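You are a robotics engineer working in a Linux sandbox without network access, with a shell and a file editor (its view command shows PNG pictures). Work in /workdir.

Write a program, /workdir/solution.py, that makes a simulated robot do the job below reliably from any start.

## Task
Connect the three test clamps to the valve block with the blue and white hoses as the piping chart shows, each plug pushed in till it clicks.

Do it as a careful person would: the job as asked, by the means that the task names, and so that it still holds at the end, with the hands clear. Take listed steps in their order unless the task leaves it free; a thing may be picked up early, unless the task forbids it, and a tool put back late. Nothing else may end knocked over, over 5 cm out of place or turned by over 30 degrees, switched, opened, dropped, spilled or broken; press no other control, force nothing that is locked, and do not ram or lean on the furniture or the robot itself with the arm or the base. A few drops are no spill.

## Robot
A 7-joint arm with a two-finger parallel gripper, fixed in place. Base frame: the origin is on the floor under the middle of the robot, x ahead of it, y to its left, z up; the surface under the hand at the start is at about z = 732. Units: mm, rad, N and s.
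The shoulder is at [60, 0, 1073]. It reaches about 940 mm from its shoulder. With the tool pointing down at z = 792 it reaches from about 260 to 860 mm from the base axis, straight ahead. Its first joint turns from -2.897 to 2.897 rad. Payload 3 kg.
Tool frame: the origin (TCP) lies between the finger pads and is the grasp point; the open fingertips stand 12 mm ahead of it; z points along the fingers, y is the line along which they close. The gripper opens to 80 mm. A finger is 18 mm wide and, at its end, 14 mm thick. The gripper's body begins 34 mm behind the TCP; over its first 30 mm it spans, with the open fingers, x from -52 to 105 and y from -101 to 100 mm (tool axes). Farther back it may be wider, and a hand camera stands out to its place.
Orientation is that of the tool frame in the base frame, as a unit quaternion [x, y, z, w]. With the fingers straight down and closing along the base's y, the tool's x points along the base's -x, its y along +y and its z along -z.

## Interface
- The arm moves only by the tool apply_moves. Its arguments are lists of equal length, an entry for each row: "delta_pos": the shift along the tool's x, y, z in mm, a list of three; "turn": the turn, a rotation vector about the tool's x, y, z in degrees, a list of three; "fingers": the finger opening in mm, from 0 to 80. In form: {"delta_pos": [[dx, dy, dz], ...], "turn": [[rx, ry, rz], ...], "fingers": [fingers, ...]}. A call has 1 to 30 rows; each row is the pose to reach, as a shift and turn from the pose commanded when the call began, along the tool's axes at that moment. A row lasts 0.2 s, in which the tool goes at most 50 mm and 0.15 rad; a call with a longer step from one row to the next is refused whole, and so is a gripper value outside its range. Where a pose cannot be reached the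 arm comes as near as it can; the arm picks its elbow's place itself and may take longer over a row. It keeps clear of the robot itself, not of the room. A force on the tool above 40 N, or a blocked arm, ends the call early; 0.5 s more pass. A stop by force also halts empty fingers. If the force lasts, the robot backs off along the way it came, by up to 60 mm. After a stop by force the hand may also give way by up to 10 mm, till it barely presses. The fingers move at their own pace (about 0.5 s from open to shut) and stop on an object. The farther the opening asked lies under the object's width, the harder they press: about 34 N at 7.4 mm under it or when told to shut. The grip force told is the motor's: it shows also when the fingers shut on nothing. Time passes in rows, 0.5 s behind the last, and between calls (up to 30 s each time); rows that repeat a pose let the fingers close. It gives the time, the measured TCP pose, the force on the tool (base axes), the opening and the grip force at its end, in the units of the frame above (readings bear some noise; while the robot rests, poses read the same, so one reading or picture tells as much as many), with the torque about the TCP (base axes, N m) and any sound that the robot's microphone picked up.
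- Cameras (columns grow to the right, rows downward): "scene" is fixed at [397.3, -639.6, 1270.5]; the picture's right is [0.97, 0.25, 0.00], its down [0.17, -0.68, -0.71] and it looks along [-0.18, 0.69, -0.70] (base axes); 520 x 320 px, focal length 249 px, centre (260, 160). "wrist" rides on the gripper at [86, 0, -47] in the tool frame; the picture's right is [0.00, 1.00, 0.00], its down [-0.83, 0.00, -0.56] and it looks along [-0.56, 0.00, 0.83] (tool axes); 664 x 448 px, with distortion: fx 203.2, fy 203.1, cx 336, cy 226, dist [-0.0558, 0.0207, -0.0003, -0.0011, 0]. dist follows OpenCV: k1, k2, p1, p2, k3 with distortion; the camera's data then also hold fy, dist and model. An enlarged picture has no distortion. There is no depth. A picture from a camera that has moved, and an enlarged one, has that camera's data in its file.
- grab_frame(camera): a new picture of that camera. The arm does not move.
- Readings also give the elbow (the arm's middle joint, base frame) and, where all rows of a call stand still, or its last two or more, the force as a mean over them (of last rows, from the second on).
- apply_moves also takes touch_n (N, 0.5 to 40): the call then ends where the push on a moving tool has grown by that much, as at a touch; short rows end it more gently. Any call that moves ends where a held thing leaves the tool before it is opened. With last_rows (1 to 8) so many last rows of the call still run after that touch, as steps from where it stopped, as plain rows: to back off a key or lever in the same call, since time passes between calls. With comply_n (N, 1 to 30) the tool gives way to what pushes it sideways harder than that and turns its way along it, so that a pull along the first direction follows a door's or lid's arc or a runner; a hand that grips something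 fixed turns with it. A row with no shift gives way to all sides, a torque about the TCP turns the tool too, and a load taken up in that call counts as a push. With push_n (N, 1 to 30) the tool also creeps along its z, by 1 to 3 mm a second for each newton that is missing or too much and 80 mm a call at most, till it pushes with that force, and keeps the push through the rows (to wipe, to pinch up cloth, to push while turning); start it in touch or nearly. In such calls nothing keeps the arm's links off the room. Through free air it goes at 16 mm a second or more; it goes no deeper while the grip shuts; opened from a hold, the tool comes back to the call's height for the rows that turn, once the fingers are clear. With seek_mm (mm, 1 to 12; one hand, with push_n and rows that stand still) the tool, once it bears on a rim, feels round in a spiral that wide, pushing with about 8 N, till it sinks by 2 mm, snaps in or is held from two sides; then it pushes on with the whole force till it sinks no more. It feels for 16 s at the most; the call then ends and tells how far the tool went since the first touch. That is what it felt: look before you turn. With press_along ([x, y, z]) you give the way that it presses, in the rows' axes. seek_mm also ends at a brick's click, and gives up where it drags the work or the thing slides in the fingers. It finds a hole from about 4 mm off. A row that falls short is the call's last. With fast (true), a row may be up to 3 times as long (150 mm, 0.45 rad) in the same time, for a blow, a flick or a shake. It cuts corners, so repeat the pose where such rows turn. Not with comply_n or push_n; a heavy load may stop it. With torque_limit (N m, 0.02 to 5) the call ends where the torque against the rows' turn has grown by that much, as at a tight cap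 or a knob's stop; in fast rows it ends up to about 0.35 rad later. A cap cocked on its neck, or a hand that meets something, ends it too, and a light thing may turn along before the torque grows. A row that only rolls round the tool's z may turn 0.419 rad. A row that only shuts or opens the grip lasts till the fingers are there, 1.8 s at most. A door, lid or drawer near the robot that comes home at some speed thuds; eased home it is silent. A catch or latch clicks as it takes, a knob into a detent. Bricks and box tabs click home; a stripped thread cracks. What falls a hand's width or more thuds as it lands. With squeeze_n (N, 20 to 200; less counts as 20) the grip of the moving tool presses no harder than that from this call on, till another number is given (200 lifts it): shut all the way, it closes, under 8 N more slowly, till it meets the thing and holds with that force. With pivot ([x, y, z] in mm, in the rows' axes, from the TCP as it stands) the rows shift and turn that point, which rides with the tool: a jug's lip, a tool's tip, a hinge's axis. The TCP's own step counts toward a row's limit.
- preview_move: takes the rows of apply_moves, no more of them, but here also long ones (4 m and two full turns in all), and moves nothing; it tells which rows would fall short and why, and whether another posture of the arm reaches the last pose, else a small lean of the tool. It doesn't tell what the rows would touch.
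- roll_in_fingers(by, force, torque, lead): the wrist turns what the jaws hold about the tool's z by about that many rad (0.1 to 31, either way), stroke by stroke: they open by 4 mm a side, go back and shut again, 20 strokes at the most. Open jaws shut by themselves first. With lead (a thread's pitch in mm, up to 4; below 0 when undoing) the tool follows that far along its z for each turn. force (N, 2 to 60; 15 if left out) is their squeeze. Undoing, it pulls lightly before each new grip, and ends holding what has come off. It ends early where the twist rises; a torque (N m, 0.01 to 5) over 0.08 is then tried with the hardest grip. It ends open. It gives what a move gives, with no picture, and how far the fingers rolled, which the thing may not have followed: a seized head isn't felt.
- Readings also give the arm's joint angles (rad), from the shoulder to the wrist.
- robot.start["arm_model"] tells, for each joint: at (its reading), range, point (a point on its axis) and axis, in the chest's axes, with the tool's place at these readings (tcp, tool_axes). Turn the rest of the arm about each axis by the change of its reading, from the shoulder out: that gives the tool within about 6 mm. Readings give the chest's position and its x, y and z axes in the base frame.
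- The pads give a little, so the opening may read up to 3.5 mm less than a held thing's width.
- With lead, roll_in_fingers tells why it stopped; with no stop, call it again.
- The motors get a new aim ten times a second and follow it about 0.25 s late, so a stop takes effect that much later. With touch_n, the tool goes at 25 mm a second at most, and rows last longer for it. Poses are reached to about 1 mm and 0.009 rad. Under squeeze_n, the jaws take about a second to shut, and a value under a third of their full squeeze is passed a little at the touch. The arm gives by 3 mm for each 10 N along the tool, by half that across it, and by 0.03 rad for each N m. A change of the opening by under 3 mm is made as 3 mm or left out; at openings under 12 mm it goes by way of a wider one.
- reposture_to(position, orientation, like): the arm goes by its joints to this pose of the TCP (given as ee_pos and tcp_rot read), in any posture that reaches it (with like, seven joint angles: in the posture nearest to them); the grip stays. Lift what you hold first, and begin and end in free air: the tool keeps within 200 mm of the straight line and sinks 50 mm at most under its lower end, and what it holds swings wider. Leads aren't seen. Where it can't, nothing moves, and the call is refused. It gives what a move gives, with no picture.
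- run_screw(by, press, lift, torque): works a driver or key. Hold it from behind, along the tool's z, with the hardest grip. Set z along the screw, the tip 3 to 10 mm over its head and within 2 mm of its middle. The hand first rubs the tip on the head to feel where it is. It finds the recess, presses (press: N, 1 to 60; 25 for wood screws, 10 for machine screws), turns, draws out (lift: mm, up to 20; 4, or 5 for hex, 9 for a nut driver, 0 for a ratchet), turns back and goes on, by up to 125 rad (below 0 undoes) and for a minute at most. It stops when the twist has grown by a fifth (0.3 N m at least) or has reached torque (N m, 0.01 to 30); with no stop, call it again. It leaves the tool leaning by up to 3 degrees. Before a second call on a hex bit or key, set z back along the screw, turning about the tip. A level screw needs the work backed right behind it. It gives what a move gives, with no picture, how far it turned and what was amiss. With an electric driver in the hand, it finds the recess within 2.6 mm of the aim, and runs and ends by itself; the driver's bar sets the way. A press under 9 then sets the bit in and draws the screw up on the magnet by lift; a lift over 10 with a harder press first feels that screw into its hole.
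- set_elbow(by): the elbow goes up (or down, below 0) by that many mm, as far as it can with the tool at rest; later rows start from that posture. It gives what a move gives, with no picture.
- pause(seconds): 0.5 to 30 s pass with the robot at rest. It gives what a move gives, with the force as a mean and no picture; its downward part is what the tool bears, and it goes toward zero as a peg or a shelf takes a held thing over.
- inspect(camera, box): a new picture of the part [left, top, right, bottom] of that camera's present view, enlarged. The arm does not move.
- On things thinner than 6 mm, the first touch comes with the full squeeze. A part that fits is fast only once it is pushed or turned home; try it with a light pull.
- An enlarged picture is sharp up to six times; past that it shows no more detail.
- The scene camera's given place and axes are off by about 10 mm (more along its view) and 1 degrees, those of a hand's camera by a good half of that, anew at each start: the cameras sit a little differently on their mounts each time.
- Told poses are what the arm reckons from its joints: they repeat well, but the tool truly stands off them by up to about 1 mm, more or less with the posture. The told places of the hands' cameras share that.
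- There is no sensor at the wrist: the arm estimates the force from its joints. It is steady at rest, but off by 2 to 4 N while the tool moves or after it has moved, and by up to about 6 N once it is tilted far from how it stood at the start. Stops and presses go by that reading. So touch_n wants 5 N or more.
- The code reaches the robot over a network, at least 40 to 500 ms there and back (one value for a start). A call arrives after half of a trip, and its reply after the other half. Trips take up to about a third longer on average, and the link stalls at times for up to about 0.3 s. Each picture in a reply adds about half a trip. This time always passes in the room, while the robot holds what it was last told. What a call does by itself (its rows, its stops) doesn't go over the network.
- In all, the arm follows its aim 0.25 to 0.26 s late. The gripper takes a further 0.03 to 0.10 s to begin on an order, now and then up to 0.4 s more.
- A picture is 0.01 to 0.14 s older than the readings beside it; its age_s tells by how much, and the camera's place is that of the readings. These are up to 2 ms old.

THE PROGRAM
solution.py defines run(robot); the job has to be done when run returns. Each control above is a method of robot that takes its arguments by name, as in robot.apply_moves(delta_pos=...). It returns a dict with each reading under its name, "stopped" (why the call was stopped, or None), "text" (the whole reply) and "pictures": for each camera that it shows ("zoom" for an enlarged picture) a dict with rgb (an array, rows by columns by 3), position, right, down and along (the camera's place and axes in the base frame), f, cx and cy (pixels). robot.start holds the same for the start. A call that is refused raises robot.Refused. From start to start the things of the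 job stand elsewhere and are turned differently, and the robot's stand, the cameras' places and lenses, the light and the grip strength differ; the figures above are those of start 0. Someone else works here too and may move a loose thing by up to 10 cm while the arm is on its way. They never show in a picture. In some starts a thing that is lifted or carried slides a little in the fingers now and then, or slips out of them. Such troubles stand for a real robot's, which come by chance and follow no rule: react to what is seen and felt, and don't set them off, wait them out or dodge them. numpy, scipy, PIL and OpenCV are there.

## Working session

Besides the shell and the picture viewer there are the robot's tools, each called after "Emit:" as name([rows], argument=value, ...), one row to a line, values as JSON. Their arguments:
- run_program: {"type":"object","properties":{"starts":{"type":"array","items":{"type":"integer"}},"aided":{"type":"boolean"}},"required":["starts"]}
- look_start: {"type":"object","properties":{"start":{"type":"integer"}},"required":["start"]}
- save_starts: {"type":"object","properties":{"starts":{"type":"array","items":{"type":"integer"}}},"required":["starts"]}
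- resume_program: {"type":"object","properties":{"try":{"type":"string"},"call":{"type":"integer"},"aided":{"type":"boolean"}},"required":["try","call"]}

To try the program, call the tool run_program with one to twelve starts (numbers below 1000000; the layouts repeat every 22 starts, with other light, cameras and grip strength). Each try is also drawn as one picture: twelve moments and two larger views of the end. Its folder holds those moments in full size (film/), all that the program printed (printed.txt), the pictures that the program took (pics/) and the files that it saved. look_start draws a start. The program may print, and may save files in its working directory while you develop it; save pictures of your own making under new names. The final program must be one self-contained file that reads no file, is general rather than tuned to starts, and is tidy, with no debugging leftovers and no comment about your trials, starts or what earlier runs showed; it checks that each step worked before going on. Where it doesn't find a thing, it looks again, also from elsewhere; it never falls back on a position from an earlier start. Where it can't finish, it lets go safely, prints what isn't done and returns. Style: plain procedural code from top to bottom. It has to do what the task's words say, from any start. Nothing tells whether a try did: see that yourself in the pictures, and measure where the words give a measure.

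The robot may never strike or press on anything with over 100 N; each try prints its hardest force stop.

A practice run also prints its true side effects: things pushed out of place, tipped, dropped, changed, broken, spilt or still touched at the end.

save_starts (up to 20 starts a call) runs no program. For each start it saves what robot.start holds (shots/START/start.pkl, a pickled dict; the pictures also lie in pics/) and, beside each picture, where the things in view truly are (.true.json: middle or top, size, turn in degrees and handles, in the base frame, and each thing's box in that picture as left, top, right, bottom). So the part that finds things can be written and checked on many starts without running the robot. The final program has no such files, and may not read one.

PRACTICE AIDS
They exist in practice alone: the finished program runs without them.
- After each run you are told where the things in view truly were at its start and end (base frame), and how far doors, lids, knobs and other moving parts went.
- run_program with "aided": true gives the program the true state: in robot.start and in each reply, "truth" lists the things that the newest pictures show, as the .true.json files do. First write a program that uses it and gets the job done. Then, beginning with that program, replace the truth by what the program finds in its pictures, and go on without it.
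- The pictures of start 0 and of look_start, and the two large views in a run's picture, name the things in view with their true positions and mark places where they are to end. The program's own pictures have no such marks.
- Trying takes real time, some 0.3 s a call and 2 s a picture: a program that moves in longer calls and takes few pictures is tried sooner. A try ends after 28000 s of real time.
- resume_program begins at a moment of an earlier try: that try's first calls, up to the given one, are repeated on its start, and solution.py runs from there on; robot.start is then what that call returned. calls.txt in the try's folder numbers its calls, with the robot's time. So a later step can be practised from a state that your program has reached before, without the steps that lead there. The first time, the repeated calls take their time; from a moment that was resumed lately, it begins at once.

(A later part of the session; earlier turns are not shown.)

```bash
cd /workdir && sed -n 1,420p src/g_job.py
```

```text
# ---------------------------------------------------------------- looking round

def begin(robot):
    now.robot, now.opening, now.heard, now.popped, now.tip, now.lean = robot, OPEN, "", False, None, 0.0
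    note(robot.start)
    now.pose = pose_of(now.position, now.axes)
    lens = camera_of(robot.start["pictures"]["wrist"])
    lens.told_place, lens.told_axes = (lens.told_place - now.position) @ now.axes, now.axes.T @ lens.told_axes
    world.lens, world.mount, world.maps = lens, np.zeros(6), {}
    world.lines = []         # (valve port, clamp port, colour) as the chart shows them
    world.plugged = set()    # ports whose plug has clicked in
    world.shunned = []       # places of attempts on the present hose, so that the next one is made elsewhere
    world.loose = []         # plugs of hoses that are not yet taken up
    world.laid = {}          # by anchor port: about where the free plug of its hose was laid down
    learn_arm(robot.start)


def view_from(place, yaw, pitch):
    return viewing_pose(placed(world.plate, place), world.plate[3] + yaw, pitch)


def find_plate():
    """Finds the test plate roughly by its labels and then exactly by its ports, seen from several sides."""
    for side in (25.0, 0.0, 50.0, -25.0, 75.0, -50.0):
        go(viewing_pose(440 * heading(side) + 1200 * UP, side + 180, 22), rest=1)
        world.plate = frame_from_labels(take_picture(), TABLE_GUESS, CLAMP_LABEL, CLAMP_PITCH)
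        if world.plate is None:
            continue
        sightings = []
        for stand in (((30, 0, 360), 180, 50), ((-20, -90, 330), 260, 15),
                      ((-120, 0, 330), 180, 8), ((-20, 90, 330), 100, 15)):
            go(view_from(*stand), rest=2)
            view = take_picture(placed(world.plate, corners((-90, 90), (-160, 160), (55,))))
            found = ports_in(view, 22)
            if len(found) > 3:
                sightings.append((view, found))
                misfit = adjust(sightings)
        if len(sightings) > 2 and misfit < 1.0:
            return
    raise Trouble("the test plate was not found")


def read_chart():
    behind_plate = np.r_[corners((120,), (-300, 300), (0,)), corners((400,), (-330, 330), (270,))]
    for stand in (((-20, 0, 380), 180, -25), ((0, 80, 420), 180, -15), ((0, -80, 420), 180, -15)):
        go(view_from(*stand), rest=2)
        view = take_picture(placed(world.plate, behind_plate))
        world.chart = frame_from_labels(view, world.plate[2], on_chart(*CHART_LABEL), CHART_PITCH)
        lines = None if world.chart is None else lines_on_chart(view)
        if lines:
            return lines
    raise Trouble("the chart could not be read")


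def survey(side, attempt):
    """Maps the table on one side of the plate (1 is left) and finds the plugs on it with their hoses."""
    x, y = ((30, 270), (90, 330), (-30, 200))[attempt % 3]
    look_down_from(x, side * y, 480)
    view = take_picture(placed(world.plate, corners((-220, 340), (side * 50, side * 660), (0,))))
    redness, warmth = (np.log((view.rgb[..., 0] + 6.0) / (view.rgb[..., k] + 6.0)) for k in (1, 2))
    table = (warmth > 0.2) & (warmth < 0.9)
    world.table_redness, world.table_warmth = np.median(redness[table]), np.median(warmth[table])
    maps = world.maps[side] = colour_maps(view, placed(world.plate, (60, side * 350, PLUG_RADIUS)), (820, 820), 1.0)
    plugs = [plug for plug in plugs_in(maps) if room_at(back_from_tip(plug, HEXAGON) + 20 * UP) > 15]
    for plug in plugs:
        plug.line, plug.mate = trace_hose(maps, plug, plugs)
    maps.side, maps.plugs = side, [plug for plug in plugs if len(plug.line) > 12]
    for plug in maps.plugs:
        plug.covered = first_cover(maps, plug)
    for p in maps.plugs: log("  plug", p.colour, seen_from(world.plate, p.tip), "yaw %.0f score %.1f len %d" % (wrap(p.yaw - world.plate[3]), p.score, 5 * len(p.line)), p.mate is not None, p.covered)  #DBG
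    return maps


def side_of(place):
    return 1 if seen_from(world.plate, place)[1] > 0 else -1


# ---------------------------------------------------------------- taking a plug

def clutter(maps, poses, opening, plug=None):
    """For many poses: the share of the fingertips with something under it, plus 1 where the hand meets another plug."""
    poses = np.asarray(poses, float)
    across = np.outer((-1, 1), opening / 2 + np.array([-3, 2, 8, 14])).ravel()
    tips = np.r_[corners((-9, -4, 2, 9), across, (12,)), corners((-9,), across, (4,))]
    hand = poses[:, None, :3] + np.r_[tips, hand_points(opening)] @ axes_of(poses).swapaxes(1, 2)
    others = [back_from_tip(other, np.arange(5.0, COLLAR, 5.0)) for other in maps.plugs if other is not plug]
    gaps = KDTree(np.vstack(others + [np.zeros((1, 3))])).query(hand)[0].min(1)
    return value_at(maps, "thing", hand[:, :len(tips)]).mean(1) + ramp(gaps, 15, 9)


def choose_grip(maps, plugs):
    """The plug that is easiest to take, how askew to take it, and the way to just before it; or None."""
    rated = []
    for plug in plugs:
        for skew in (0, -14, 14, -28, 28):
            pose, opening = grip_pose(plug, skew), OPEN + abs(skew) / 2.5
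            room = hand_room([pose, shifted(pose, 25 * UP)], opening).min()
            crowd = clutter(maps, [pose], opening, plug)[0]
            log("  rate", seen_from(world.plate, plug.tip), skew, "room %.1f clutter %.2f" % (room, crowd), failures_at(plug.tip))  #DBG
            if room > 5 and crowd < 0.5 and failures_at(plug.tip) < 2:
                doubts = (plug.mate is None) + ramp(room, 15, 5) + 3 * ramp(plug.covered, 600, 0) + abs(skew) / 15
                doubts += 2 * failures_at(plug.tip) - 4 * on_plate(plug.line).any()
                rated.append((10 * crowd + doubts - plug.score / 2, plug, skew))
    for _, plug, skew in sorted(rated, key=lambda entry: entry[0])[:6]:
        pose = grip_pose(plug, skew)
        way = best_way([way + [pose] for way in ways_to(before(pose, 55.0))], OPEN)
        if way:
            return plug, skew, way[:-1]
    return None


def look_closely(plug):
    """The plug as a picture from near by shows it, or None if it is not there."""
    middle = back_from_tip(plug, 28.0)
    maps = colour_maps(take_picture(middle + corners((-55, 55), (-55, 55), (0,))), middle, (130, 130), 3.0)
    alike = [p for p in plugs_in(maps) if p.colour == plug.colour and abs(wrap(p.yaw - plug.yaw)) < 40]
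    gaps = [np.linalg.norm(back_from_tip(p, 28.0) - middle) for p in alike]
    if min(gaps, default=99) > 25:
        return None
    found = alike[np.argmin(gaps)]
    log("close", found.tip - plug.tip, found.yaw - plug.yaw, found.score)  #DBG
    return fit_plug(maps, found.tip, found.yaw, ((0.6, 2.0), (0.2, 0.7)))


def take_plug(plug, skew, way):
    """Takes a plug by its barrel. The hand may push its hose and so move it, hence the repeated looks."""
    now.opening = OPEN + abs(skew) / 2.5
    world.shunned.append(plug.tip)
    if not go(*way, rest=1):
        raise Trouble("the hand met something on its way to a plug")
    for _ in range(3):
        seen, plug = plug, look_closely(plug)
        if plug is None or hand_room([grip_pose(plug, skew)], now.opening)[0] < 0:
            raise Trouble("the plug is not where it was seen")
        pose = grip_pose(plug, skew)
        if np.linalg.norm(pose[:3] - grip_pose(seen, skew)[:3]) < 5 and abs(wrap(plug.yaw - seen.yaw)) < 10:
            break
        go(before(pose, 35.0), rest=1)
    go(shifted(pose, 20 * UP))
    go(pose, step=7.0, touch_n=12)
    if now.position[2] > pose[2] + 9:
        raise Trouble("the fingers met something beside the plug")
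    slide = (grip_pose(look_closely(plug) or plug, skew)[:3] - now.position) @ heading(plug.yaw)
    log("slide %.1f" % slide)  #DBG
    if 2 < abs(slide) < 15:
        go(shifted(now.pose, slide * heading(plug.yaw)), step=5.0, rest=1)
    set_fingers(0.0)
    if now.width < 12:
        raise Trouble("the fingers did not close on a plug")
    high = now.position[2] - pose[2]
    now.tip = np.array([GRIP_BACK, 0, -GRIP_ABOVE - high]) @ PLUG_AXES
    log("took high %.1f width %.1f" % (high, now.width))  #DBG
    if not go(shifted(now.pose, 55 * UP), step=20.0):
        raise Trouble("the plug slipped out")
    if high > 4.5 or now.width > 18.5 or not plug_sits_well(False):
        raise Trouble("the plug was taken badly")


def plug_sits_well(upright):
    """Measures where the held plug's tip is and how the plug leans; tells whether it can be plugged in like that."""
    view = take_picture(from_tool(now.tip + corners((-22, 18), (-24, 24), (-22, 18))))
    tip, clearness = tip_in(view, now.tip)
    lean = lean_in(view, tip)
    lean = 0.0 if lean is None else lean + (0 if upright else 6)
    out, aside, nearer = PLUG_AXES @ tip
    log("held %.1f %.1f %.1f (%.1f) lean %.1f clear %.2f width %.1f" % (out, aside, nearer, PLUG_AXES[2] @ now.tip, lean, clearness, now.width))  #DBG
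    if clearness < 0.4 or not -7 < out - GRIP_BACK < (9 if upright else 5) or not -18 < lean < (16 if upright else 11):
        return False
    change = nearer - (0 if upright else 5) - PLUG_AXES[2] @ now.tip
    change -= np.clip(change * (0.45 if upright else 0.6), -2.5, 2.5)    # the camera judges distance only roughly
    now.tip = np.array([out, aside, PLUG_AXES[2] @ now.tip + change]) @ PLUG_AXES
    now.lean = np.sign(lean) * max(abs(lean) - 2, 0)
    return True


def clear_spot(near, anchor):
    """A grip pose near a place, where a plug would lie on bare table with room for the hand, in its hose's reach."""
    maps = world.maps[side_of(near) if anchor is None else world.side]
    maps.taken = np.maximum(maps.thing, ~maps.shown)
    maps.busy = cv2.blur(maps.taken, (70, 70))
    grid = corners(np.arange(-130, 191, 10), maps.side * np.arange(260, 521, 10), (PLUG_RADIUS + GRIP_ABOVE,))
    spots = placed(world.plate, grid)
    out = spots if anchor is None else spots - placed(world.plate, PORTS[anchor])
    poses = np.column_stack([spots, azimuth(out), np.tile((TILT, 0), (len(spots), 1))])
    along, across, _ = corners(np.arange(-20, 46, 5), np.arange(-12, 13, 4), (0,)).T[..., None]
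    beds = spots[:, None] + along * heading(poses[:, 3])[:, None] + across * heading(poses[:, 3] + 90)[:, None]
    costs = 15 * value_at(maps, "taken", beds).mean(1) + 6 * value_at(maps, "busy", spots)
    costs += 8 * clutter(maps, poses, OPEN)
    costs += np.linalg.norm(spots - near, axis=1) / 500 + 3 * ramp(hand_room(poses, OPEN), 30, 5)
    costs += 2 * np.array([failures_at(spot + GRIP_BACK * heading(yaw)) for spot, yaw in zip(spots, poses[:, 3])])
    costs += 3 * ramp(np.linalg.norm(spots[:, :2], axis=1), 760, 880)
    if anchor is None:
        costs += 3 * ramp(room_at(spots - 200 * heading(poses[:, 3])), 70, 0) + 3 * ramp(grid[:, 0], 30, -60)
    else:
        costs += 8 * ramp(np.abs(np.linalg.norm(out[:, :2], axis=1) - 280), 35, 80)
    log("spot", seen_from(world.plate, spots[costs.argmin()]), costs.min())  #DBG
    return poses[costs.argmin()]


def laying_out(pose, yaw):
    """Poses that lower a hanging hose to the table along a yaw, so that it lies open, and end just over a pose."""
    return [np.r_[in_reach(pose[:3] + height * UP - back * heading(yaw)), pose[3:]]
            for back, height in ((170, 360), (150, 220), (0, 20))]


def pinch_pose(place, yaw):
    """The pose that pinches something from above, with the fingers pointing outwards where the arm is stretched."""
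    lean = 25 * ramp(stretch(np.r_[place, yaw, 0, 0]), 750, 800) * np.cos(np.radians(yaw - azimuth(place)))
    return np.r_[place, yaw, max(lean, -15.0), 0]


def move_aside(maps, plugs, anchor, high):
    """Pinches a hose whose plugs cannot be taken as they lie, and sets it down where there is room, if it can."""
    poses, costs, plug_yaws = [], [], []
    skews, backwards = np.array([0, -20, 20, -40, 40] * 2), np.repeat((0, 1), 5)
    for plug in plugs:
        line = np.r_[back_from_tip(plug, np.array([27.0, 32.0, 37.0])), plug.line]
        for k in [1, *range(6, len(line) - 4 if anchor is None else 7, 3)]:
            place, along = over(line[k], 16.0 if k == 1 else 13.0), azimuth(line[k - 1] - line[k + 1])
            pinches = [pinch_pose(place, yaw) for yaw in along + skews + 180 * backwards]
            costs += list(6 * clutter(maps, pinches, WIDE, plug) + (k > 1) + k / 20 + np.abs(skews) / 30
                          + 3 * failures_at(line[k]) + 2 * backwards * (anchor is not None))
            poses, plug_yaws = poses + pinches, plug_yaws + [along] * len(pinches)
    costs += 20 * ramp(hand_room(poses, WIDE), 5, 2) + 20 * ramp(stretch(np.array(poses)), 775, 810)
    spot = clear_spot(placed(world.plate, (40, maps.side * 350, 0)), anchor)
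    for k in np.argsort(costs)[:10]:
        pinch, lift = poses[k], (70 if anchor is None else 35) * UP
        goal = np.r_[spot[:2], pinch[2] + 4, pinch[3] + wrap(spot[3] - plug_yaws[k]), pinch[4:]]
        carry = [shifted(pinch, lift), shifted(goal, lift), shifted(goal, 20 * UP)]
        if high:
            carry = [np.r_[in_reach(over(pinch, 360.0)), pinch[3:]], *laying_out(goal, spot[3])]
        way = best_way([way + [pinch, *carry] for way in ways_to(shifted(pinch, 25 * UP))], WIDE)
        if way:
            break
    else:
        return False
    log("aside", seen_from(world.plate, pinch[:3]), pinch[3] - world.plate[3], pinch[4], costs[k], "to", seen_from(world.plate, goal[:3]), high)  #DBG
    world.shunned.append(pinch[:3])
    now.opening = WIDE
    if not go(*way[:-len(carry) - 1], rest=1):
        raise Trouble("the hand met something on its way to a hose")
    if not go(pinch, step=7.0, touch_n=7) or now.position[2] < world.plate[2] + 13.5:
        go(np.r_[now.pose[:2], now.position[2] + 1.5, now.pose[3:]])
    set_fingers(0.0)
    if now.width < 2:
        raise Trouble("the fingers did not close on a hose")
    if not go(*carry, step=25.0, rest=1, **({} if anchor is None else {"touch_n": 16})):
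        if anchor is None or room_at(over(now.position, 20.0)) < 40:
            raise Trouble("the hose could not be moved aside")
        goal = np.r_[now.pose[:2] + 15 * unit(pinch[:2] - now.pose[:2]), goal[2], now.pose[3:]]
    go(goal, step=7.0, touch_n=7)
    world.laid = {anchor: goal[:3] + GRIP_BACK * heading(spot[3])}
    set_fingers(COLLAR + 10)    # so wide that the plug cannot jam crosswise
    return go(shifted(now.pose, 60 * UP))


def draw_out(port, depth):
    """Grips the plug that stands in a port with its tip at about a depth, and draws it out."""
    now.tip, now.lean, now.opening = np.array([GRIP_BACK, 0, -GRIP_ABOVE]) @ PLUG_AXES, 0.0, OPEN
    stubs = [placed(world.plate, PORTS[other] + height * UP)
             for other in world.plugged - {port} for height in (40, 50, 60, 70)]
    stubs, ways, costs = KDTree(stubs + [np.zeros(3)]), [], []
    for yaw, cost in roomy_yaws(port):
        pose = plugging_pose(port, yaw, depth)
        swept = pose[:3] + (hand_points(OPEN) - corners((0,), (0,), np.arange(0, 70, 10))[:, None]) @ axes_of(pose).T
        found = [way + [pose] for way in ways_to(shifted(pose, -75 * axes_of(pose)[:, 2]))]
        ways, costs = ways + found, costs + [cost + 15 * ramp(stubs.query(swept)[0].min(), 20, 5)] * len(found)
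    way = best_way(ways, OPEN, np.array(costs))
    tip, now.tip = now.tip, None
    if not way:
        raise Trouble("there is no way to the plug in port " + port)
    log("unplug", port, way[-1][3] - world.plate[3])  #DBG
    world.shunned.append(approach_mark(port, way[-1][3]))
    reached = go(*way[:-1], rest=1) and any(go(way[-1], step=10.0, touch_n=14) for _ in range(2))
    if not (reached and set_fingers(0.0) and 12 < now.width < 18.5):
        raise Trouble("the plug in port " + port + " could not be gripped")
    take_picture()  #DBG
    now.heard = ""
    lifted = go(shifted(now.pose, 30 * UP), step=3.0) and now.width > 12
    if not ("pop" in now.heard or lifted and depth < NOSE):
        now.popped = True
        raise Trouble("the plug did not come out of port " + port)
    now.tip, now.popped = tip, False
    world.plugged.discard(port)


def unplug(port):
    """Takes a plug out of its port again, so that its hose can be laid out anew."""
    draw_out(port, NOSE)
    if not go(np.r_[in_reach(over(now.pose, 400.0)), now.pose[3:]], step=10.0, touch_n=15):
        raise Trouble("the hose from port " + port + " could not be lifted out")
    if not plug_sits_well(True):
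        raise Trouble("the plug does not sit well in the fingers")


def paired(plug):
    return plug.mate is not None and plug.mate.mate is plug


def free_end(maps, colour, anchor):
    """The free plug of the hose that hangs from the anchor port, in a list, or nothing where that is in doubt."""
    def doubt(plug):
        lay_there = any(np.linalg.norm(plug.tip - old.tip) < 25 and abs(wrap(plug.yaw - old.yaw)) < 35
                        for old in world.loose)
        return 2 * lay_there + 1.5 * paired(plug) + min(np.linalg.norm((plug.tip - world.laid[anchor])[:2]) / 100, 1.2)

    port = placed(world.plate, PORTS[anchor])
    plugs = [plug for plug in maps.plugs
             if plug.colour == colour and np.linalg.norm(plug.tip - port) < HOSE_LENGTH + COLLAR]
    if anchor not in world.laid:    # the plug has come out of its port and fallen where it may
        hanging = [line for line in lines_left() if line[2] == colour and not world.plugged.isdisjoint(line[:2])]
        plugs = [plug for plug in plugs if not paired(plug)]
        return plugs if len(plugs) == len(hanging) == 1 and on_plate(plugs[0].line).any() else []
    plugs.sort(key=doubt)
    doubts = [doubt(plug) for plug in plugs] + [9, 9]
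    log("doubts", np.array(doubts[:-2]))  #DBG
    return plugs[:1] if doubts[0] < min(2, doubts[1] - 0.6) else []


def take_free_end(colour, anchor):
    """Takes the free plug of the hose that hangs from the anchor port; tells whether it could be taken."""
    for attempt in range(4):
        maps = survey(world.side, attempt)
        plugs = free_end(maps, colour, anchor)
        if plugs:
            world.loose, world.laid = [plug for plug in maps.plugs if plug is not plugs[0]], {anchor: plugs[0].tip}
            grip = choose_grip(maps, plugs)
            if grip:
                take_plug(*grip)
                return True
        if not (plugs and attempt < 3 and move_aside(maps, plugs, anchor, False)) and attempt > 0:
            break
    world.loose = [plug for plug in maps.plugs if not plugs or plug is not plugs[0]]
    return False


def take_loose_hose(colour):
    """Takes up a hose by a plug, looked for on the line's own side first and if possible from under no other hose."""
    for attempt in range(4):
        for side in (world.side, -world.side):
            maps = survey(side, attempt)
            plugs = [plug for plug in maps.plugs if plug.colour == colour and (plug.covered > 140 or attempt > 1)]
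            grip = choose_grip(maps, plugs)
            if grip:
                world.loose = [plug for plug in world.maps[world.side].plugs
                               if plug is not grip[0] and plug is not grip[0].mate]
                return take_plug(*grip)
            if plugs and move_aside(maps, plugs, None, attempt > 0):
                break
    raise Trouble("no " + colour + " hose was found that can be taken")


def let_go(anchor):
    """Sets down a plug that is still in the fingers, and lifts the open hand clear."""
    note(now.robot.pause(seconds=0.5))
    if now.tip is not None and now.width > 3:
        if now.pose[4] < 30 or now.pose[2] > world.plate[2] + 90:
            rise(200.0)
            pose = clear_spot(now.position, anchor)
            if anchor is None:
                down = laying_out(pose, pose[3])
                way, care = best_way([way + down[1:] + [pose] for way in ways_to(down[0], 360.0)], now.width), {}
            else:
                ways, windings = tethered_ways(anchor, shifted(pose, 40 * UP))
                way, care = best_way([way + [pose] for way in ways], now.width, windings), {"touch_n": 19}
            if way:
                go(*way[:-1], step=25.0, **care)
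        if now.pose[4] > 30 and room_at(over(now.position, 20.0)) > 20:
            go(np.r_[over(now.pose, PLUG_RADIUS + GRIP_ABOVE + 2), now.pose[3:]], step=7.0, touch_n=8)
        world.laid = {anchor: from_tool(now.tip)}
    now.tip = None
    open_fingers()
    rise(90.0 if room_at(over(now.position, 30.0)) > 60 else 265.0, shifted(now.pose, -25 * now.axes[:, 2]))


# ---------------------------------------------------------------- carrying and plugging in

def best_trail(port, yaw):
    """The heading along which to trail a hose from a port, and a cost for how badly its free plug would then lie.

    The hose leaves the hand on the side away from the camera, and only then bends towards the heading."""
    place = over(placed(world.plate, PORTS[port]), PLUG_RADIUS)
    side, start = side_of(place), place - 70 * heading(yaw)
    angles = world.plate[3] + side * np.arange(55.0, 121.0, 5.0)
    others = np.vstack([np.r_[plug.line, [plug.tip]] for plug in world.loose] + [np.zeros((1, 3))])
    costs = []
    for angle in angles:
        spare = max(0, (place - start) @ heading(angle))
        plugs = [SimpleNamespace(tip=start + (reach + spare) * heading(angle), yaw=angle + side * bend)
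                 for reach in (205, 245) for bend in (0, 30)]
        gaps = [np.linalg.norm(others - back_from_tip(plug, GRIP_BACK), axis=1).min() for plug in plugs]
        rooms = hand_room([grip_pose(plug) for plug in plugs], OPEN)
        x, y, _ = seen_from(world.plate, plugs[-1].tip)
        near_edge = ramp(x, -100, -180) + 2 * ramp(abs(y), 340, 200)
        crowded = np.mean(ramp(np.array(gaps), 55, 15) + 3 * ramp(rooms, 25, 0))
        costs.append(crowded + near_edge + abs(angle - angles.mean()) / 150
                     + ramp(abs(wrap(yaw + 180 - angle)), 60, 150) * 2 + failures_at(place + 280 * heading(angle)))
    return angles[np.argmin(costs)], 3 * min(costs)


def carry_first(ports):
    """Lifts a hose by the held plug, lays its other end on the table and brings the plug over one of some ports.

    Gives that port, and a pose on the way to it in which no other hose hides the plug."""
    ways, costs, goals = [], [], []
    for port in ports:
        for yaw, cost in roomy_yaws(port):
            trail, trail_cost = best_trail(port, yaw)
            goal = plugging_pose(port, yaw, NOSE)
            # A hose that has to bend round the hand is drawn in less when the hand comes in low.
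            low = np.interp(abs(wrap(yaw + 180 - trail)), (50, 80), (200, PORTS[port][2] + 56))
            laying = [np.r_[in_reach(over(goal[:3] + out * heading(trail), height)), goal[3:]]
                      for out, height in ((290, 420), (290, 320), (140, low + 45), (0, low))]
            places = [in_reach(over(now.pose, 420.0))]
            if side_of(now.position) != side_of(laying[0][:3]):
                places += [in_reach(placed(world.plate, (-30, y * side_of(now.position), 600))) for y in (180, 0, -260)]
            found = [way + laying[1:] + [goal] for way in swings(now.pose, *places, end=laying[0])]
            ways += found
```

```bash
cd /workdir && sed -n 420,670p src/g_job.py
```

```text
            ways += found
            costs += [cost + trail_cost] * len(found)
            goals += [(port, trail)] * len(found)
    way = best_way(ways, now.width, np.array(costs))
    if not way:
        raise Trouble("there is no way to port " + ports[0])
    port, trail = goals[[other is way for other in ways].index(True)]
    place = placed(world.plate, PORTS[port])
    world.laid = {port: place - 70 * heading(way[-1][3]) + 210 * heading(trail)}
    world.trail = place + 280 * heading(trail)
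    log("first", way[-1][3] - world.plate[3], "trail", trail - world.plate[3], port)  #DBG
    if not (go(*way[:-4], step=35.0, rest=2) and go(*way[-4:-1], step=25.0)):
        raise Trouble("the plug was held up or lost on its way")
    return port, way[-3]


def carry_second(port, anchor):
    """Brings the held plug high over a port while its hose hangs from the anchor port. Gives what carry_first gives."""
    ways, costs = [], []
    for yaw, cost in roomy_yaws(port):
        goal = plugging_pose(port, yaw, NOSE)
        found, windings = tethered_ways(anchor, np.r_[over(goal, 235.0), goal[3:]])
        ways, costs = ways + [way + [goal] for way in found], np.r_[costs, cost + windings]
    way = best_way(ways, now.width, costs)
    if not way:
        raise Trouble("there is no way to port " + port)
    log("second", way[-1][3] - world.plate[3], "extra %.1f" % costs[[w is way for w in ways].index(True)])  #DBG
    if not go(*way[:-1], step=30.0, touch_n=19):
        raise Trouble("the plug was held up or lost on its way")
    return port, shifted(way[-2], 55 * UP)


def depth_in(port):
    return (placed(world.plate, PORTS[port]) - from_tool(now.tip))[2]


def feel_for_hole(reach):
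    note(now.robot.apply_moves(delta_pos=[[0, 0, 0]] * 2, turn=[[0, 0, 0]] * 2, fingers=[0.0] * 2,
                               push_n=12, press_along=(-UP @ now.axes).tolist(), seek_mm=reach))
    reply = now.reply  #DBG
    log("seek", reply["clock"], now.position - now.pose[:3], now.force, reply["text"].replace("\n", " | ").split("z of")[-1][:330])  #DBG
    now.pose = pose_of(now.position, now.axes)


def tilt_to_spare(port, yaw):
    """By how many degrees the hand may sink backwards while the plug goes in."""
    tilts = np.arange(0, 12.5, 0.5)
    room = hand_room([plugging_pose(port, yaw, NOSE + 2, now.lean - tilt) for tilt in tilts], 15.0)
    return 0.5 * np.count_nonzero(np.minimum.accumulate(room)[1:] > 1)


def way_down(port, yaw, back):
    """Poses that lower the held plug behind a port and then bring it forward, under hoses that arch over it."""
    hover = plugging_pose(port, yaw, -6.0)
    for above in (8, 20, 35, 50, 70):
        low = shifted(hover, back * heading(yaw) + above * UP)
        way = [np.r_[low[:2], max(now.pose[2], low[2]), low[3:]], low, hover]
        if hand_room(steps_along(way, 10.0), 15.0).min() > 1:
            break
    return way


def wipe(port, yaw, across):
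    """Draws the held plug's tip to and fro just over a port, which pushes off a hose that has sunk onto it."""
    middle = plugging_pose(port, yaw, -2.5)
    outward = np.sign(PORTS[port][0]) * heading(world.plate[3] + across)
    ends = [shifted(middle, reach * outward) for reach in (20, -22)]
    go(middle, step=4.0, touch_n=7)
    for end in ends:
        if hand_room([end], 15.0)[0] > 1:
            go(end, step=6.0, touch_n=7)
    return go(plugging_pose(port, yaw, -6.0), step=10.0, rest=2)


def push_home(port, yaw, free):
    """Pushes the plug on till it clicks, rocking it and easing it sideways to where nothing binds it."""
    offset, aim = (now.position - plugging_pose(port, yaw, 0.0)[:3]) * (1, 1, 0), 15.5
    lowest = now.lean - tilt_to_spare(port, yaw)
    for rock in (0, 0, 4, 4, 7):
        for angle in (0, rock, max(-rock, lowest), 0) if rock else (0,):
            if not go(shifted(plugging_pose(port, yaw, aim, angle), offset), step=4.0, turn=2.0, rest=2 * (angle == 0)):
                return
            if clicked():
                log("depth %.1f" % depth_in(port), (now.force - free).round(), "at rock", angle, now.heard)  #DBG
                go(shifted(plugging_pose(port, yaw, depth_in(port) + 5.0, angle), offset))
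                return
        push = now.force - free
        log("depth %.1f" % depth_in(port), push.round(), "rock", rock, "torque", np.array(now.reply["ft_torque"]) @ heading(yaw + 90))  #DBG
        if depth_in(port) > 13.5:
            return
        offset[:2] += np.clip(push[:2] / 3.5, -2, 2)
        aim += np.clip((25 - push[2]) / 2.5, -1.5, 3.0)


def clicked():
    return "snap" in now.heard or "click" in now.heard


def plug_in(port, aloft):
    """Finds the port's hole with the held plug, pushes the plug in till it clicks and lets go of it."""
    yaw = now.pose[3]
    world.shunned.append(approach_mark(port, yaw))
    for back, reach, across in ((0.0, 3.5, None), (55.0, 5.0, 0), (85.0, 6.0, 90)):
        if not plug_sits_well(True):
            pose = now.pose
            if not (go(aloft, step=10.0, touch_n=15) and plug_sits_well(True) and go(pose, step=25.0)):
                raise Trouble("the plug does not sit well in the fingers")
        if now.lean > tilt_to_spare(port, yaw) + 3:
            raise Trouble("the plug has shifted in the fingers")
        now.lean, now.heard = min(now.lean, tilt_to_spare(port, yaw)), ""
        if not (go(*way_down(port, yaw, back), step=20.0, rest=2) and (across is None or wipe(port, yaw, across))):
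            raise Trouble("the plug was held up or lost over port " + port)
        free = now.force
        go(plugging_pose(port, yaw, 8.0), step=4.0, touch_n=7)
        if depth_in(port) < -1.5:    # other hoses bear up the hand
            free = now.force
            go(plugging_pose(port, yaw, 8.0), step=4.0, touch_n=8)
        log("depth %.1f" % depth_in(port))  #DBG
        if -5.0 < depth_in(port) < 2.5:
            feel_for_hole(reach)
            log("depth %.1f" % depth_in(port), "moved", (now.position - plugging_pose(port, yaw, 7.0)[:3]) @ np.c_[heading(yaw), heading(yaw + 90)])  #DBG
        if 2.5 <= depth_in(port) < 12.0:
            push_home(port, yaw, free)
        go(np.r_[now.position, now.pose[3:]])
        if clicked():
            break
        if now.width < 8:
            raise Trouble("the plug slipped out over port " + port)
        rise(150.0)
    else:
        raise Trouble("the plug did not click into port " + port)
    world.plugged.add(port)
    now.tip = None
    open_fingers()
    rise(265.0, shifted(now.pose, -75 * now.axes[:, 2]))


# ---------------------------------------------------------------- the job

def fit_next_plug(valve, clamp, colour):
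    """Fits one plug of a line's hose: an outer one first, as its hose then reaches out to bare table."""
    outer, inner = sorted((valve, clamp), key=lambda port: -abs(PORTS[port][1]))
    anchor = next((port for port in (outer, inner) if port in world.plugged), None)
    world.side = int(np.sign(PORTS[outer][1]))
    log("=====", outer, inner, colour, anchor)  #DBG
    try:
        if anchor is None:
            take_loose_hose(colour)
        elif not take_free_end(colour, anchor):
            world.shunned.append(world.trail)
            unplug(anchor)
            anchor = None
        if anchor is None:
            plug_in(*carry_first([outer, inner] if PORTS[inner][1] / PORTS[outer][1] > 0.5 else [outer]))
        else:
            plug_in(*carry_second(inner if anchor == outer else outer, anchor))
            world.shunned = []
    except (Trouble, now.robot.Refused) as trouble:
        print(f"{valve} to {clamp}: {trouble}; trying again")
        log("TROUBLE", trouble)  #DBG
        let_go(anchor if anchor in world.plugged else None)


def check_ports():
    """Looks at the ports from above and strikes off those whose plug has come out."""
    now.popped = False
    for x, y in ((0, 90), (-40, 0), (0, -90)):
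        look_down_from(x, y, 400)
        view = take_picture(placed(world.plate, corners((-100, 100), (-170, 170), (55,))))
        for port in [port for port in world.plugged if shows_hole(view, port)]:
            world.plugged.remove(port)
            world.laid = {}
    log("check", sorted(set(PORTS) - world.plugged))  #DBG


def raised_plugs():
    """Looks at the ports from low down for plugs that are not home; gives how much of each one's nose shows."""
    shown = dict.fromkeys(PORTS, 0.0)
    for side in (1, -1):
        look_down_from(30, side * 270, 480)
        for x, yaw in ((-140, 155), (5, 136)):
            way = best_way(ways_to(view_from((x, side * 340, 165), side * yaw, -18), 150.0), now.opening)
            if not (way and go(*way, step=30.0, rest=2)):
                continue
            for row in (VALVE_PORTS, CLAMP_PORTS):
                near = [port for port in row if side * row[port][1] > 0]
                around = [row[port] + corners((-15, 15), (0,), (-10, 30)) for port in near]
                view = take_picture(placed(world.plate, np.vstack(around)))
                log("noses", {port: round(float(nose_shown(view, port)), 2) for port in near})  #DBG
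                shown.update({port: max(shown[port], nose_shown(view, port)) for port in near})
        rise(265.0)
    return {port: length for port, length in shown.items() if length > 1.0}


def refit(port, shown):
    """Draws out a plug that stands in its port without being home, and plugs it in anew."""
    line = next(line[:2] for line in world.lines if port in line)
    world.side, world.loose = int(np.sign(PORTS[line[0]][1] + PORTS[line[1]][1])), []
    try:
        draw_out(port, max(NOSE - shown - 1.5, 4.0))
        plug_in(port, shifted(now.pose, 170 * UP))
    except (Trouble, now.robot.Refused) as trouble:
        print(f"{line[0]} to {line[1]}: {trouble}; trying again")
        log("TROUBLE", trouble)  #DBG
        let_go(line[port == line[0]])


def lines_left():
    """The lines that are not connected, those that are half done first."""
    lines = [line for line in world.lines if not set(line[:2]) <= world.plugged]
    return sorted(lines, key=lambda line: world.plugged.isdisjoint(line[:2]))


def run(robot):
    begin(robot)
    try:
        find_plate()
        world.lines = read_chart()
    except (Trouble, robot.Refused) as trouble:
        print("No hose is connected:", trouble)
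        return
    refitted = []
    for _ in range(60):
        try:
            if now.popped:
                check_ports()
            if lines_left():
                fit_next_plug(*lines_left()[0])
                continue
            raised = raised_plugs()
            check_ports()
            port = min(raised, key=refitted.count, default=None)
            if lines_left():
                continue
            if port is None or refitted.count(port) > 2:
                print("Not home: " + ", ".join(raised) if raised else "All six hoses are connected.")
                return
            refitted.append(port)
            refit(port, raised[port])
        except (Trouble, robot.Refused) as trouble:
            print(trouble)
            log("TROUBLE2", trouble)  #DBG
            now.tip = None
            open_fingers()
    go(np.r_[over(now.pose, 300.0), now.pose[3:]], step=10.0, touch_n=15)
    left = ", ".join(f"{valve} to {clamp}" for valve, clamp, _ in lines_left())
    print("Not connected: " + left if left else "All plugs clicked in, but the last look at the ports is missing.")
```

```bash
cd /workdir && cat src/d_tip.py src/b_cam.py src/c_plate.py; cat dev/t50.py; cat dev/dbg.py; cat dev/lb.py
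```

```text
# ---------------------------------------------------------------- the plug in the fingers

def from_tool(points):
    return now.position + points @ now.axes.T


def brass_in(view):
    rgb = cv2.GaussianBlur(view.rgb.astype(np.float32), (0, 0), 1.0)
    return np.log((rgb[..., 0] + 8) / (rgb[..., 2] + 8)) - world.table_warmth


def tip_in(view, guess):
    """The held plug's tip in the tool's axes, from the outline of its brass nose, and how clear that outline is."""
    brass = ramp(brass_in(view), 0.1, 0.9)
    backs = 2.5, 3.5, 4.5, 5.5, 8.5, 9.5, 10.5, 11.5    # the groove in the nose is left out
    outline = [((-back, side * NOSE_RADIUS), (0, side)) for back in backs for side in (-1, 1)]
    outline += [((0, side), (1, 0)) for side in np.linspace(-1.8, 1.8, 8)]
    edge, normal = np.moveaxis(np.array(outline) @ PLUG_AXES[:2], 1, 0)

    def contrast(tips, gap):
        pixels = [project(view, from_tool(tips[:, None] + edge + way * gap * normal)) - 0.5 for way in (-1, 1)]
        inner, outer = (ndimage.map_coordinates(brass, [p[..., 1], p[..., 0]], order=1) for p in pixels)
        return (inner - outer).mean(1)

    tip = guess
    for reach, counts, gap in (((16, 4, 0), (33, 9, 1), 1.2), ((1.5, 1, 12), (11, 9, 13), 0.5),
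                               ((0.4, 0.3, 2), (9, 7, 17), 0.3)):
        tips = tip + corners(*[np.linspace(-r, r, n) for r, n in zip(reach, counts)]) @ PLUG_AXES
        tip = tips[contrast(tips, gap).argmax()]
    return tip, contrast(tip[None], 0.8)[0]


def lean_in(view, tip):
    """By how many degrees the held plug leans towards the camera: leaning away, its hexagon hides more of the nose.

    Gives None where glare hides the end of the nose."""
    backs = np.arange(8, 19, 0.1)
    pixels = project(view, from_tool(tip + corners(-backs, np.linspace(-2, 2, 5), (0,)) @ PLUG_AXES)) - 0.5
    if (ndimage.map_coordinates(view.rgb[..., 2], pixels.T[::-1], order=1) > 235).mean() > 0.12:
        return None
    brass = ndimage.map_coordinates(ramp(brass_in(view), 0.0, 0.7), pixels.T[::-1], order=1).reshape(-1, 5).mean(1)
    return np.degrees((backs[np.cumsum(brass - 0.5).argmax()] - NOSE_SHOWN) / PLUG_RADIUS)


# ---------------------------------------------------------------- pictures

def camera_of(picture):
    return SimpleNamespace(
        rgb=picture["rgb"], told_place=np.array(picture["position"], float),
        told_axes=np.column_stack([picture["right"], picture["down"], picture["along"]]),
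        focal=np.array([picture["f"], picture.get("fy", picture["f"])]),
        centre=np.array([picture["cx"], picture["cy"]]), dist=picture.get("dist"))


def true_pose(view, mount=None):
    """Place and axes of the hand camera, allowing for how it sits on its mount."""
    mount = world.mount if mount is None else mount
    return view.told_place + view.told_axes @ mount[:3], view.told_axes @ Rotation.from_rotvec(mount[3:]).as_matrix()


def project(view, points, mount=None):
    place, axes = true_pose(view, mount)
    local = (np.asarray(points, float) - place) @ axes
    xy = local[..., :2] / np.maximum(local[..., 2:], 1.0)
    if view.dist is not None:
        r2 = np.minimum((xy ** 2).sum(-1, keepdims=True), 4.0)
        xy = xy * (1 + view.dist[0] * r2 + view.dist[1] * r2 ** 2)
    return view.centre + view.focal * xy


def top_view(view, origin, yaw, size, scale):
    """The picture laid flat on a level plane: rows run along the yaw, columns to its left. Also each pixel's place."""
    along, across = ((np.arange(int(s * scale)) - (int(s * scale) - 1) / 2) / scale for s in size)
    places = origin + along[:, None, None] * heading(yaw) + across[None, :, None] * heading(yaw + 90.0)
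    return sample(view, places), places


def sample(view, places):
    pixels = (project(view, places) - 0.5).astype(np.float32)
    return cv2.remap(view.rgb, pixels[..., 0], pixels[..., 1], cv2.INTER_LINEAR).astype(np.float32)


def hand_camera(position, axes):
    return SimpleNamespace(**{**vars(world.lens), "told_place": position + axes @ world.lens.told_place,
                              "told_axes": axes @ world.lens.told_axes})


def hand_picture(reply, name):
    hear(reply)
    return keep(camera_of(reply["pictures"][name]))  #DBG
    return camera_of(reply["pictures"][name])


def take_picture(points=None):
    """A picture of the hand camera: the whole view, or enlarged to take in the given points."""
    if points is None:
        return hand_picture(now.robot.grab_frame(camera="wrist"), "wrist")
    pixels = project(hand_camera(now.position, now.axes), points)
    limit = np.array(world.lens.rgb.shape[1::-1])
    low, high = np.clip(pixels.min(0), 0, limit - 20), np.clip(pixels.max(0), 20, limit)
    box = [int(v) for v in (*low, *np.maximum(high, low + 20))]
    return hand_picture(now.robot.inspect(camera="wrist", box=box), "zoom")


def viewing_pose(place, yaw, pitch):
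    """The pose that puts the hand camera at a place; at a pitch of 34 it looks straight down."""
    pose = np.array([0, 0, 0, yaw, pitch, 0.0])
    pose[:3] = place - axes_of(pose) @ world.lens.told_place
    return pose


def corners(x, y, z):
    return np.array([[a, b, c] for a in x for b in y for c in z], float)


def blobs(mask, places, scale):
    """Centre, area and places of each patch of a mask."""
    labels = ndimage.label(mask)[0]
    found = []
    for k, box in enumerate(ndimage.find_objects(labels), 1):
        points = places[box][labels[box] == k]
        found.append((points.mean(0), len(points) / scale ** 2, points))
    return found


# ---------------------------------------------------------------- the test plate

def yellow(rgb):
    red, green, blue = np.moveaxis(rgb, -1, 0)
    return (red > 50) & (green > 0.65 * red) & (green < 1.1 * red) & (blue < 0.52 * green)


def frame_from_labels(view, table, middle, pitch):
    """The frame of a thing that faces the robot with three yellow labels in a row, or None.

    middle is the place of the middle label in that frame, and pitch the step from one label to the next."""
    flat, places = top_view(view, np.r_[view.told_place[:2], table + middle[2]], 0.0, (1400, 1400), 0.7)
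    patches = cv2.morphologyEx(yellow(flat).astype(np.uint8), cv2.MORPH_CLOSE, np.ones((7, 7)))
    labels = [centre for centre, area, _ in blobs(patches, places, 0.7) if 120 < area < 2500]
    best, frame = 14.0, None
    for trio in combinations(labels, 3):
        for k in range(3):
            left, centre, right = np.roll(trio, k, 0)
            misfit = abs(np.linalg.norm(left - right) / 2 - pitch) + np.linalg.norm(left + right - 2 * centre)
            if misfit < best:
                yaw = azimuth(left - right) - 90
                yaw = wrap(yaw if heading(yaw) @ centre > 0 else yaw + 180)
                best, frame = misfit, np.r_[placed(np.r_[np.mean(trio, 0), yaw], -np.array(middle)), yaw]
    return frame


def hole_scores(grey, scale):
    """How much each pixel looks like the middle of a port: a dark disc, lighter all round."""
    grey = np.log(grey + 20)
    disc = cv2.getStructuringElement(cv2.MORPH_ELLIPSE, (int(4.5 * scale) | 1,) * 2).astype(np.float32)
    inside = cv2.filter2D(grey, -1, disc / disc.sum())
    smooth = cv2.GaussianBlur(grey, (0, 0), 0.4 * scale)
    rim = [ndimage.shift(smooth, 4.7 * scale * heading(a)[:2], order=1, mode="nearest") for a in range(0, 360, 30)]
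    return np.clip(np.sort(rim, 0)[:6].mean(0) - inside, 0, 0.8)


def hole_middle(view, guess):
    """The middle of the dark disc round a guess, from a circle through its edge; None if it is not clear."""
    radii, rays = np.arange(1.5, 6.01, 0.1), heading(np.arange(0, 360, 10.0))
    for _ in range(2):
        grey = sample(view, guess + rays[:, None] * radii[None, :, None]).mean(-1)
        rise = ndimage.gaussian_filter1d(grey, 3, axis=1, order=1) * (np.abs(radii - HOLE_RADIUS) < 1.4)
        edge = radii[rise.argmax(1)]
        design = np.c_[rays[:, :2], np.ones(len(rays))]
        fit = least_squares(lambda c: design @ c - edge, [0, 0, HOLE_RADIUS], loss="soft_l1", f_scale=0.15)
        guess = guess + np.r_[fit.x[:2], 0]
    return guess if np.median(np.abs(fit.fun)) < 0.2 and abs(fit.x[2] - HOLE_RADIUS) < 0.9 else None


def ports_in(view, reach):
    """Pixel of each port that a picture shows, looked for within reach of where it is expected."""
    scale, found = 3.0, {}
    for row in (VALVE_PORTS, CLAMP_PORTS):
        layout = np.array(list(row.values()))
        middle = placed(world.plate, layout.mean(0))
        flat, places = top_view(view, middle, world.plate[3], (2 * reach + 40, 2 * reach + 330), scale)
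        score = hole_scores(flat.mean(-1), scale)
        wide = cv2.dilate(score, np.ones((7, 7)))
        shifts = np.mgrid[-reach:reach + 1, -reach:reach + 1].reshape(2, -1).T
        best = 0.0, None
        for slant in np.linspace(-0.04, 0.04, 9):
            for stretch in np.linspace(0.96, 1.04, 9):
                offsets = shifts[:, None] + layout[:, 1:2] * [slant, stretch]
                cells = np.round(offsets * scale + (np.array(score.shape) - 1) / 2).astype(int)
                totals = wide[cells[..., 0], cells[..., 1]].sum(1)
                if totals.max() > best[0]:
                    best = totals.max(), cells[totals.argmax()]
        if best[0] < 1.0:
            continue
        for name, (i, j) in zip(row, best[1]):
            near = np.s_[i - 6:i + 7, j - 6:j + 7]
            peak = np.unravel_index(score[near].argmax(), score[near].shape)
            hole = hole_middle(view, places[near][peak]) if score[near][peak] > 0.15 else None
            if hole is not None:
                found[name] = project(view, hole)
    return found


def adjust(sightings):
    """Fits the plate's frame and the camera's seat on its mount to all ports seen so far."""
    def misfit(x):
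        pixels = [(project(view, placed(x[:4], [PORTS[name] for name in found]), x[4:]) - list(found.values())).ravel()
                  for view, found in sightings]
        return np.concatenate(pixels + [x[4:7] / 20, x[7:] / 0.04])

    fit = least_squares(misfit, np.r_[world.plate, world.mount], loss="soft_l1", f_scale=0.7,
                        x_scale=[1] * 7 + [0.004] * 3)
    world.plate, world.mount = fit.x[:4], fit.x[4:]
    log("adjust", [len(f) for v, f in sightings], world.plate, world.mount[:3], np.degrees(world.mount[3:]), "rms", np.sqrt(np.mean(fit.fun ** 2)))  #DBG
    return np.median(np.abs(fit.fun))


def shows_hole(view, port):
    """Whether a picture shows the dark hole of a port, so that there is no plug in it."""
    flat, places = top_view(view, placed(world.plate, PORTS[port]), 0.0, (17, 17), 3.0)
    score, places = hole_scores(flat.mean(-1), 3.0)[19:32, 19:32], places[19:32, 19:32]
    return score.max() > 0.55 and hole_middle(view, places.reshape(-1, 3)[score.argmax()]) is not None


def nose_shown(view, port):
    """How many mm of brass nose a picture from the side shows over a port; none where the plug is home."""
    top = placed(world.plate, PORTS[port])
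    around = NOSE_RADIUS * heading(azimuth(view.told_place - top) + np.linspace(-40, 40, 10))
    halves = sample(view, top + np.arange(-1, 12, 0.2)[:, None, None] * UP + around).reshape(-1, 2, 5, 3).mean(2)
    red, green, blue = np.moveaxis(np.log(ndimage.uniform_filter1d(halves, 3, axis=0) + 8), -1, 0)
    # Chrome mirrors the table and the yellow labels, but brass is redder than both.
    brass = (red - blue > world.table_warmth + 0.25) & (red - green > world.table_redness + 0.075)
    return 0.2 * np.count_nonzero(brass.all(1))
import re,glob,sys,numpy as np
rows=[]
for run in sorted(sum([glob.glob(f'runs/{r}*') for r in sys.argv[1:]],[])):
    L=open(run+'/log.txt').read().split('\n'); cur=None
    for i,l in enumerate(L):
        if l.startswith('====='): hd=l.split(); cur=None
        m=re.match(r'first ([-\d.]+) trail [-\d.]+ (.*)',l)
        if m: cur=dict(kind='1',yaw=float(m[1])%360,port=m[2],run=run[-4:])
        m=re.match(r'second ([-\d.]+)',l)
        if m:
            t=' '.join(hd[1:]); ports=re.findall(r'\d[AB]|[XYZ] (?:OUT|IN)',t); cur=dict(kind='2',yaw=float(m[1])%360,port=[p for p in ports[:2] if p!=ports[2]][0],run=run[-4:])
        if cur is None: continue
        if l.startswith('picture') and 'd' not in cur: cur['pic']=int(l.split()[1])
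        m=re.match(r'held (\S+) (\S+) (\S+) \((\S+)\) lean (\S+) clear (\S+)',l)
        if m and 'd' not in cur: cur['held']=[float(x) for x in m.groups()]
        m=re.match(r'depth (\S+)$',l)
        if m and 'd' not in cur:
            cur['d']=float(m[1]); rows.append(cur); mm=re.match(r'depth (\S+) moved \[ *(\S+) +([^ \]]+)',L[i+2]); cur['mv']=[float(x) for x in mm.groups()] if mm else None
            rest=[]
            for x in L[i:i+60]:
                if x.startswith(('picture','=====','TROUBLE')): break
                rest.append(x)
            cur['ok']=any('heard snap' in x for x in rest)
print(len(rows),'first tries; on rim',sum(r['mv'] is not None for r in rows),'failed',sum(not r['ok'] for r in rows))
from collections import defaultdict
D=defaultdict(list)
for r in rows: D[r['port'],r['kind']].append(r)
for k,v in sorted(D.items()): print(k,len(v),'rim',sum(r['mv'] is not None for r in v),'fail',sum(not r['ok'] for r in v),'nearer %.1f sd %.1f'%(np.mean([r['held'][2] for r in v]),np.std([r['held'][2] for r in v])),'yaw',np.median([r['yaw'] for r in v]))
for r in sorted(rows,key=lambda r:r['port']):
    if r['mv'] or not r['ok']: print(r['run'],r['pic'],r['port'],r['kind'],round(r['yaw']),r['held'],r['d'],r['mv'],r['ok'])
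import pickle, builtins, time, copy
np.set_printoptions(precision=2, suppress=True, linewidth=250)
_log = open('log.txt', 'w') if globals().get('OFFLINE') is None else None
_n = [0]
def log(*a):
    if _log: builtins.print(*a, file=_log, flush=True)
    elif globals().get('VERBOSE'): builtins.print(*a)
def keep(view):
    _n[0] += 1
    if _log:
        pickle.dump((vars(view), {k: v for k, v in vars(world).items() if k not in ('lens','maps')}, now.pose, now.position, now.axes, now.joints), open('v%03d.pkl' % _n[0], 'wb'))
        pickle.dump((now.tip, now.opening), open('n%03d.pkl' % _n[0], 'wb'))
        log('picture', _n[0])
    return view
"""only eventful steps: lb.py run_start [from to]"""
import subprocess,sys,re
for l in subprocess.run(['python3','dev/lc.py']+sys.argv[1:],capture_output=True,text=True).stdout.split('\n'):
    if re.search('=>|HOOK|!!|UNPLUG|check',l):
        l=re.sub(r'(HOOK#\d+ ?)+',lambda m:'HOOK%s x%d '%(m.group(1)[4:].strip(),m.group(0).count('HOOK')),l)
        l=re.sub(r'(d-?\d+\.\d(m\[[^]]*\])? )+(d\d+\.\dS)',r'OK',l); l=re.sub(r' ?took\([^)]*\)','',l); l=re.sub(r'\[(\d+)\.\d [^L]*L(-?\d+)\.\d( c...)?\]',r'[\1 L\2\3]',l)
        print(l.replace('the plug ','').replace('passed its limit at ','F').replace("'",'')[:260])
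```

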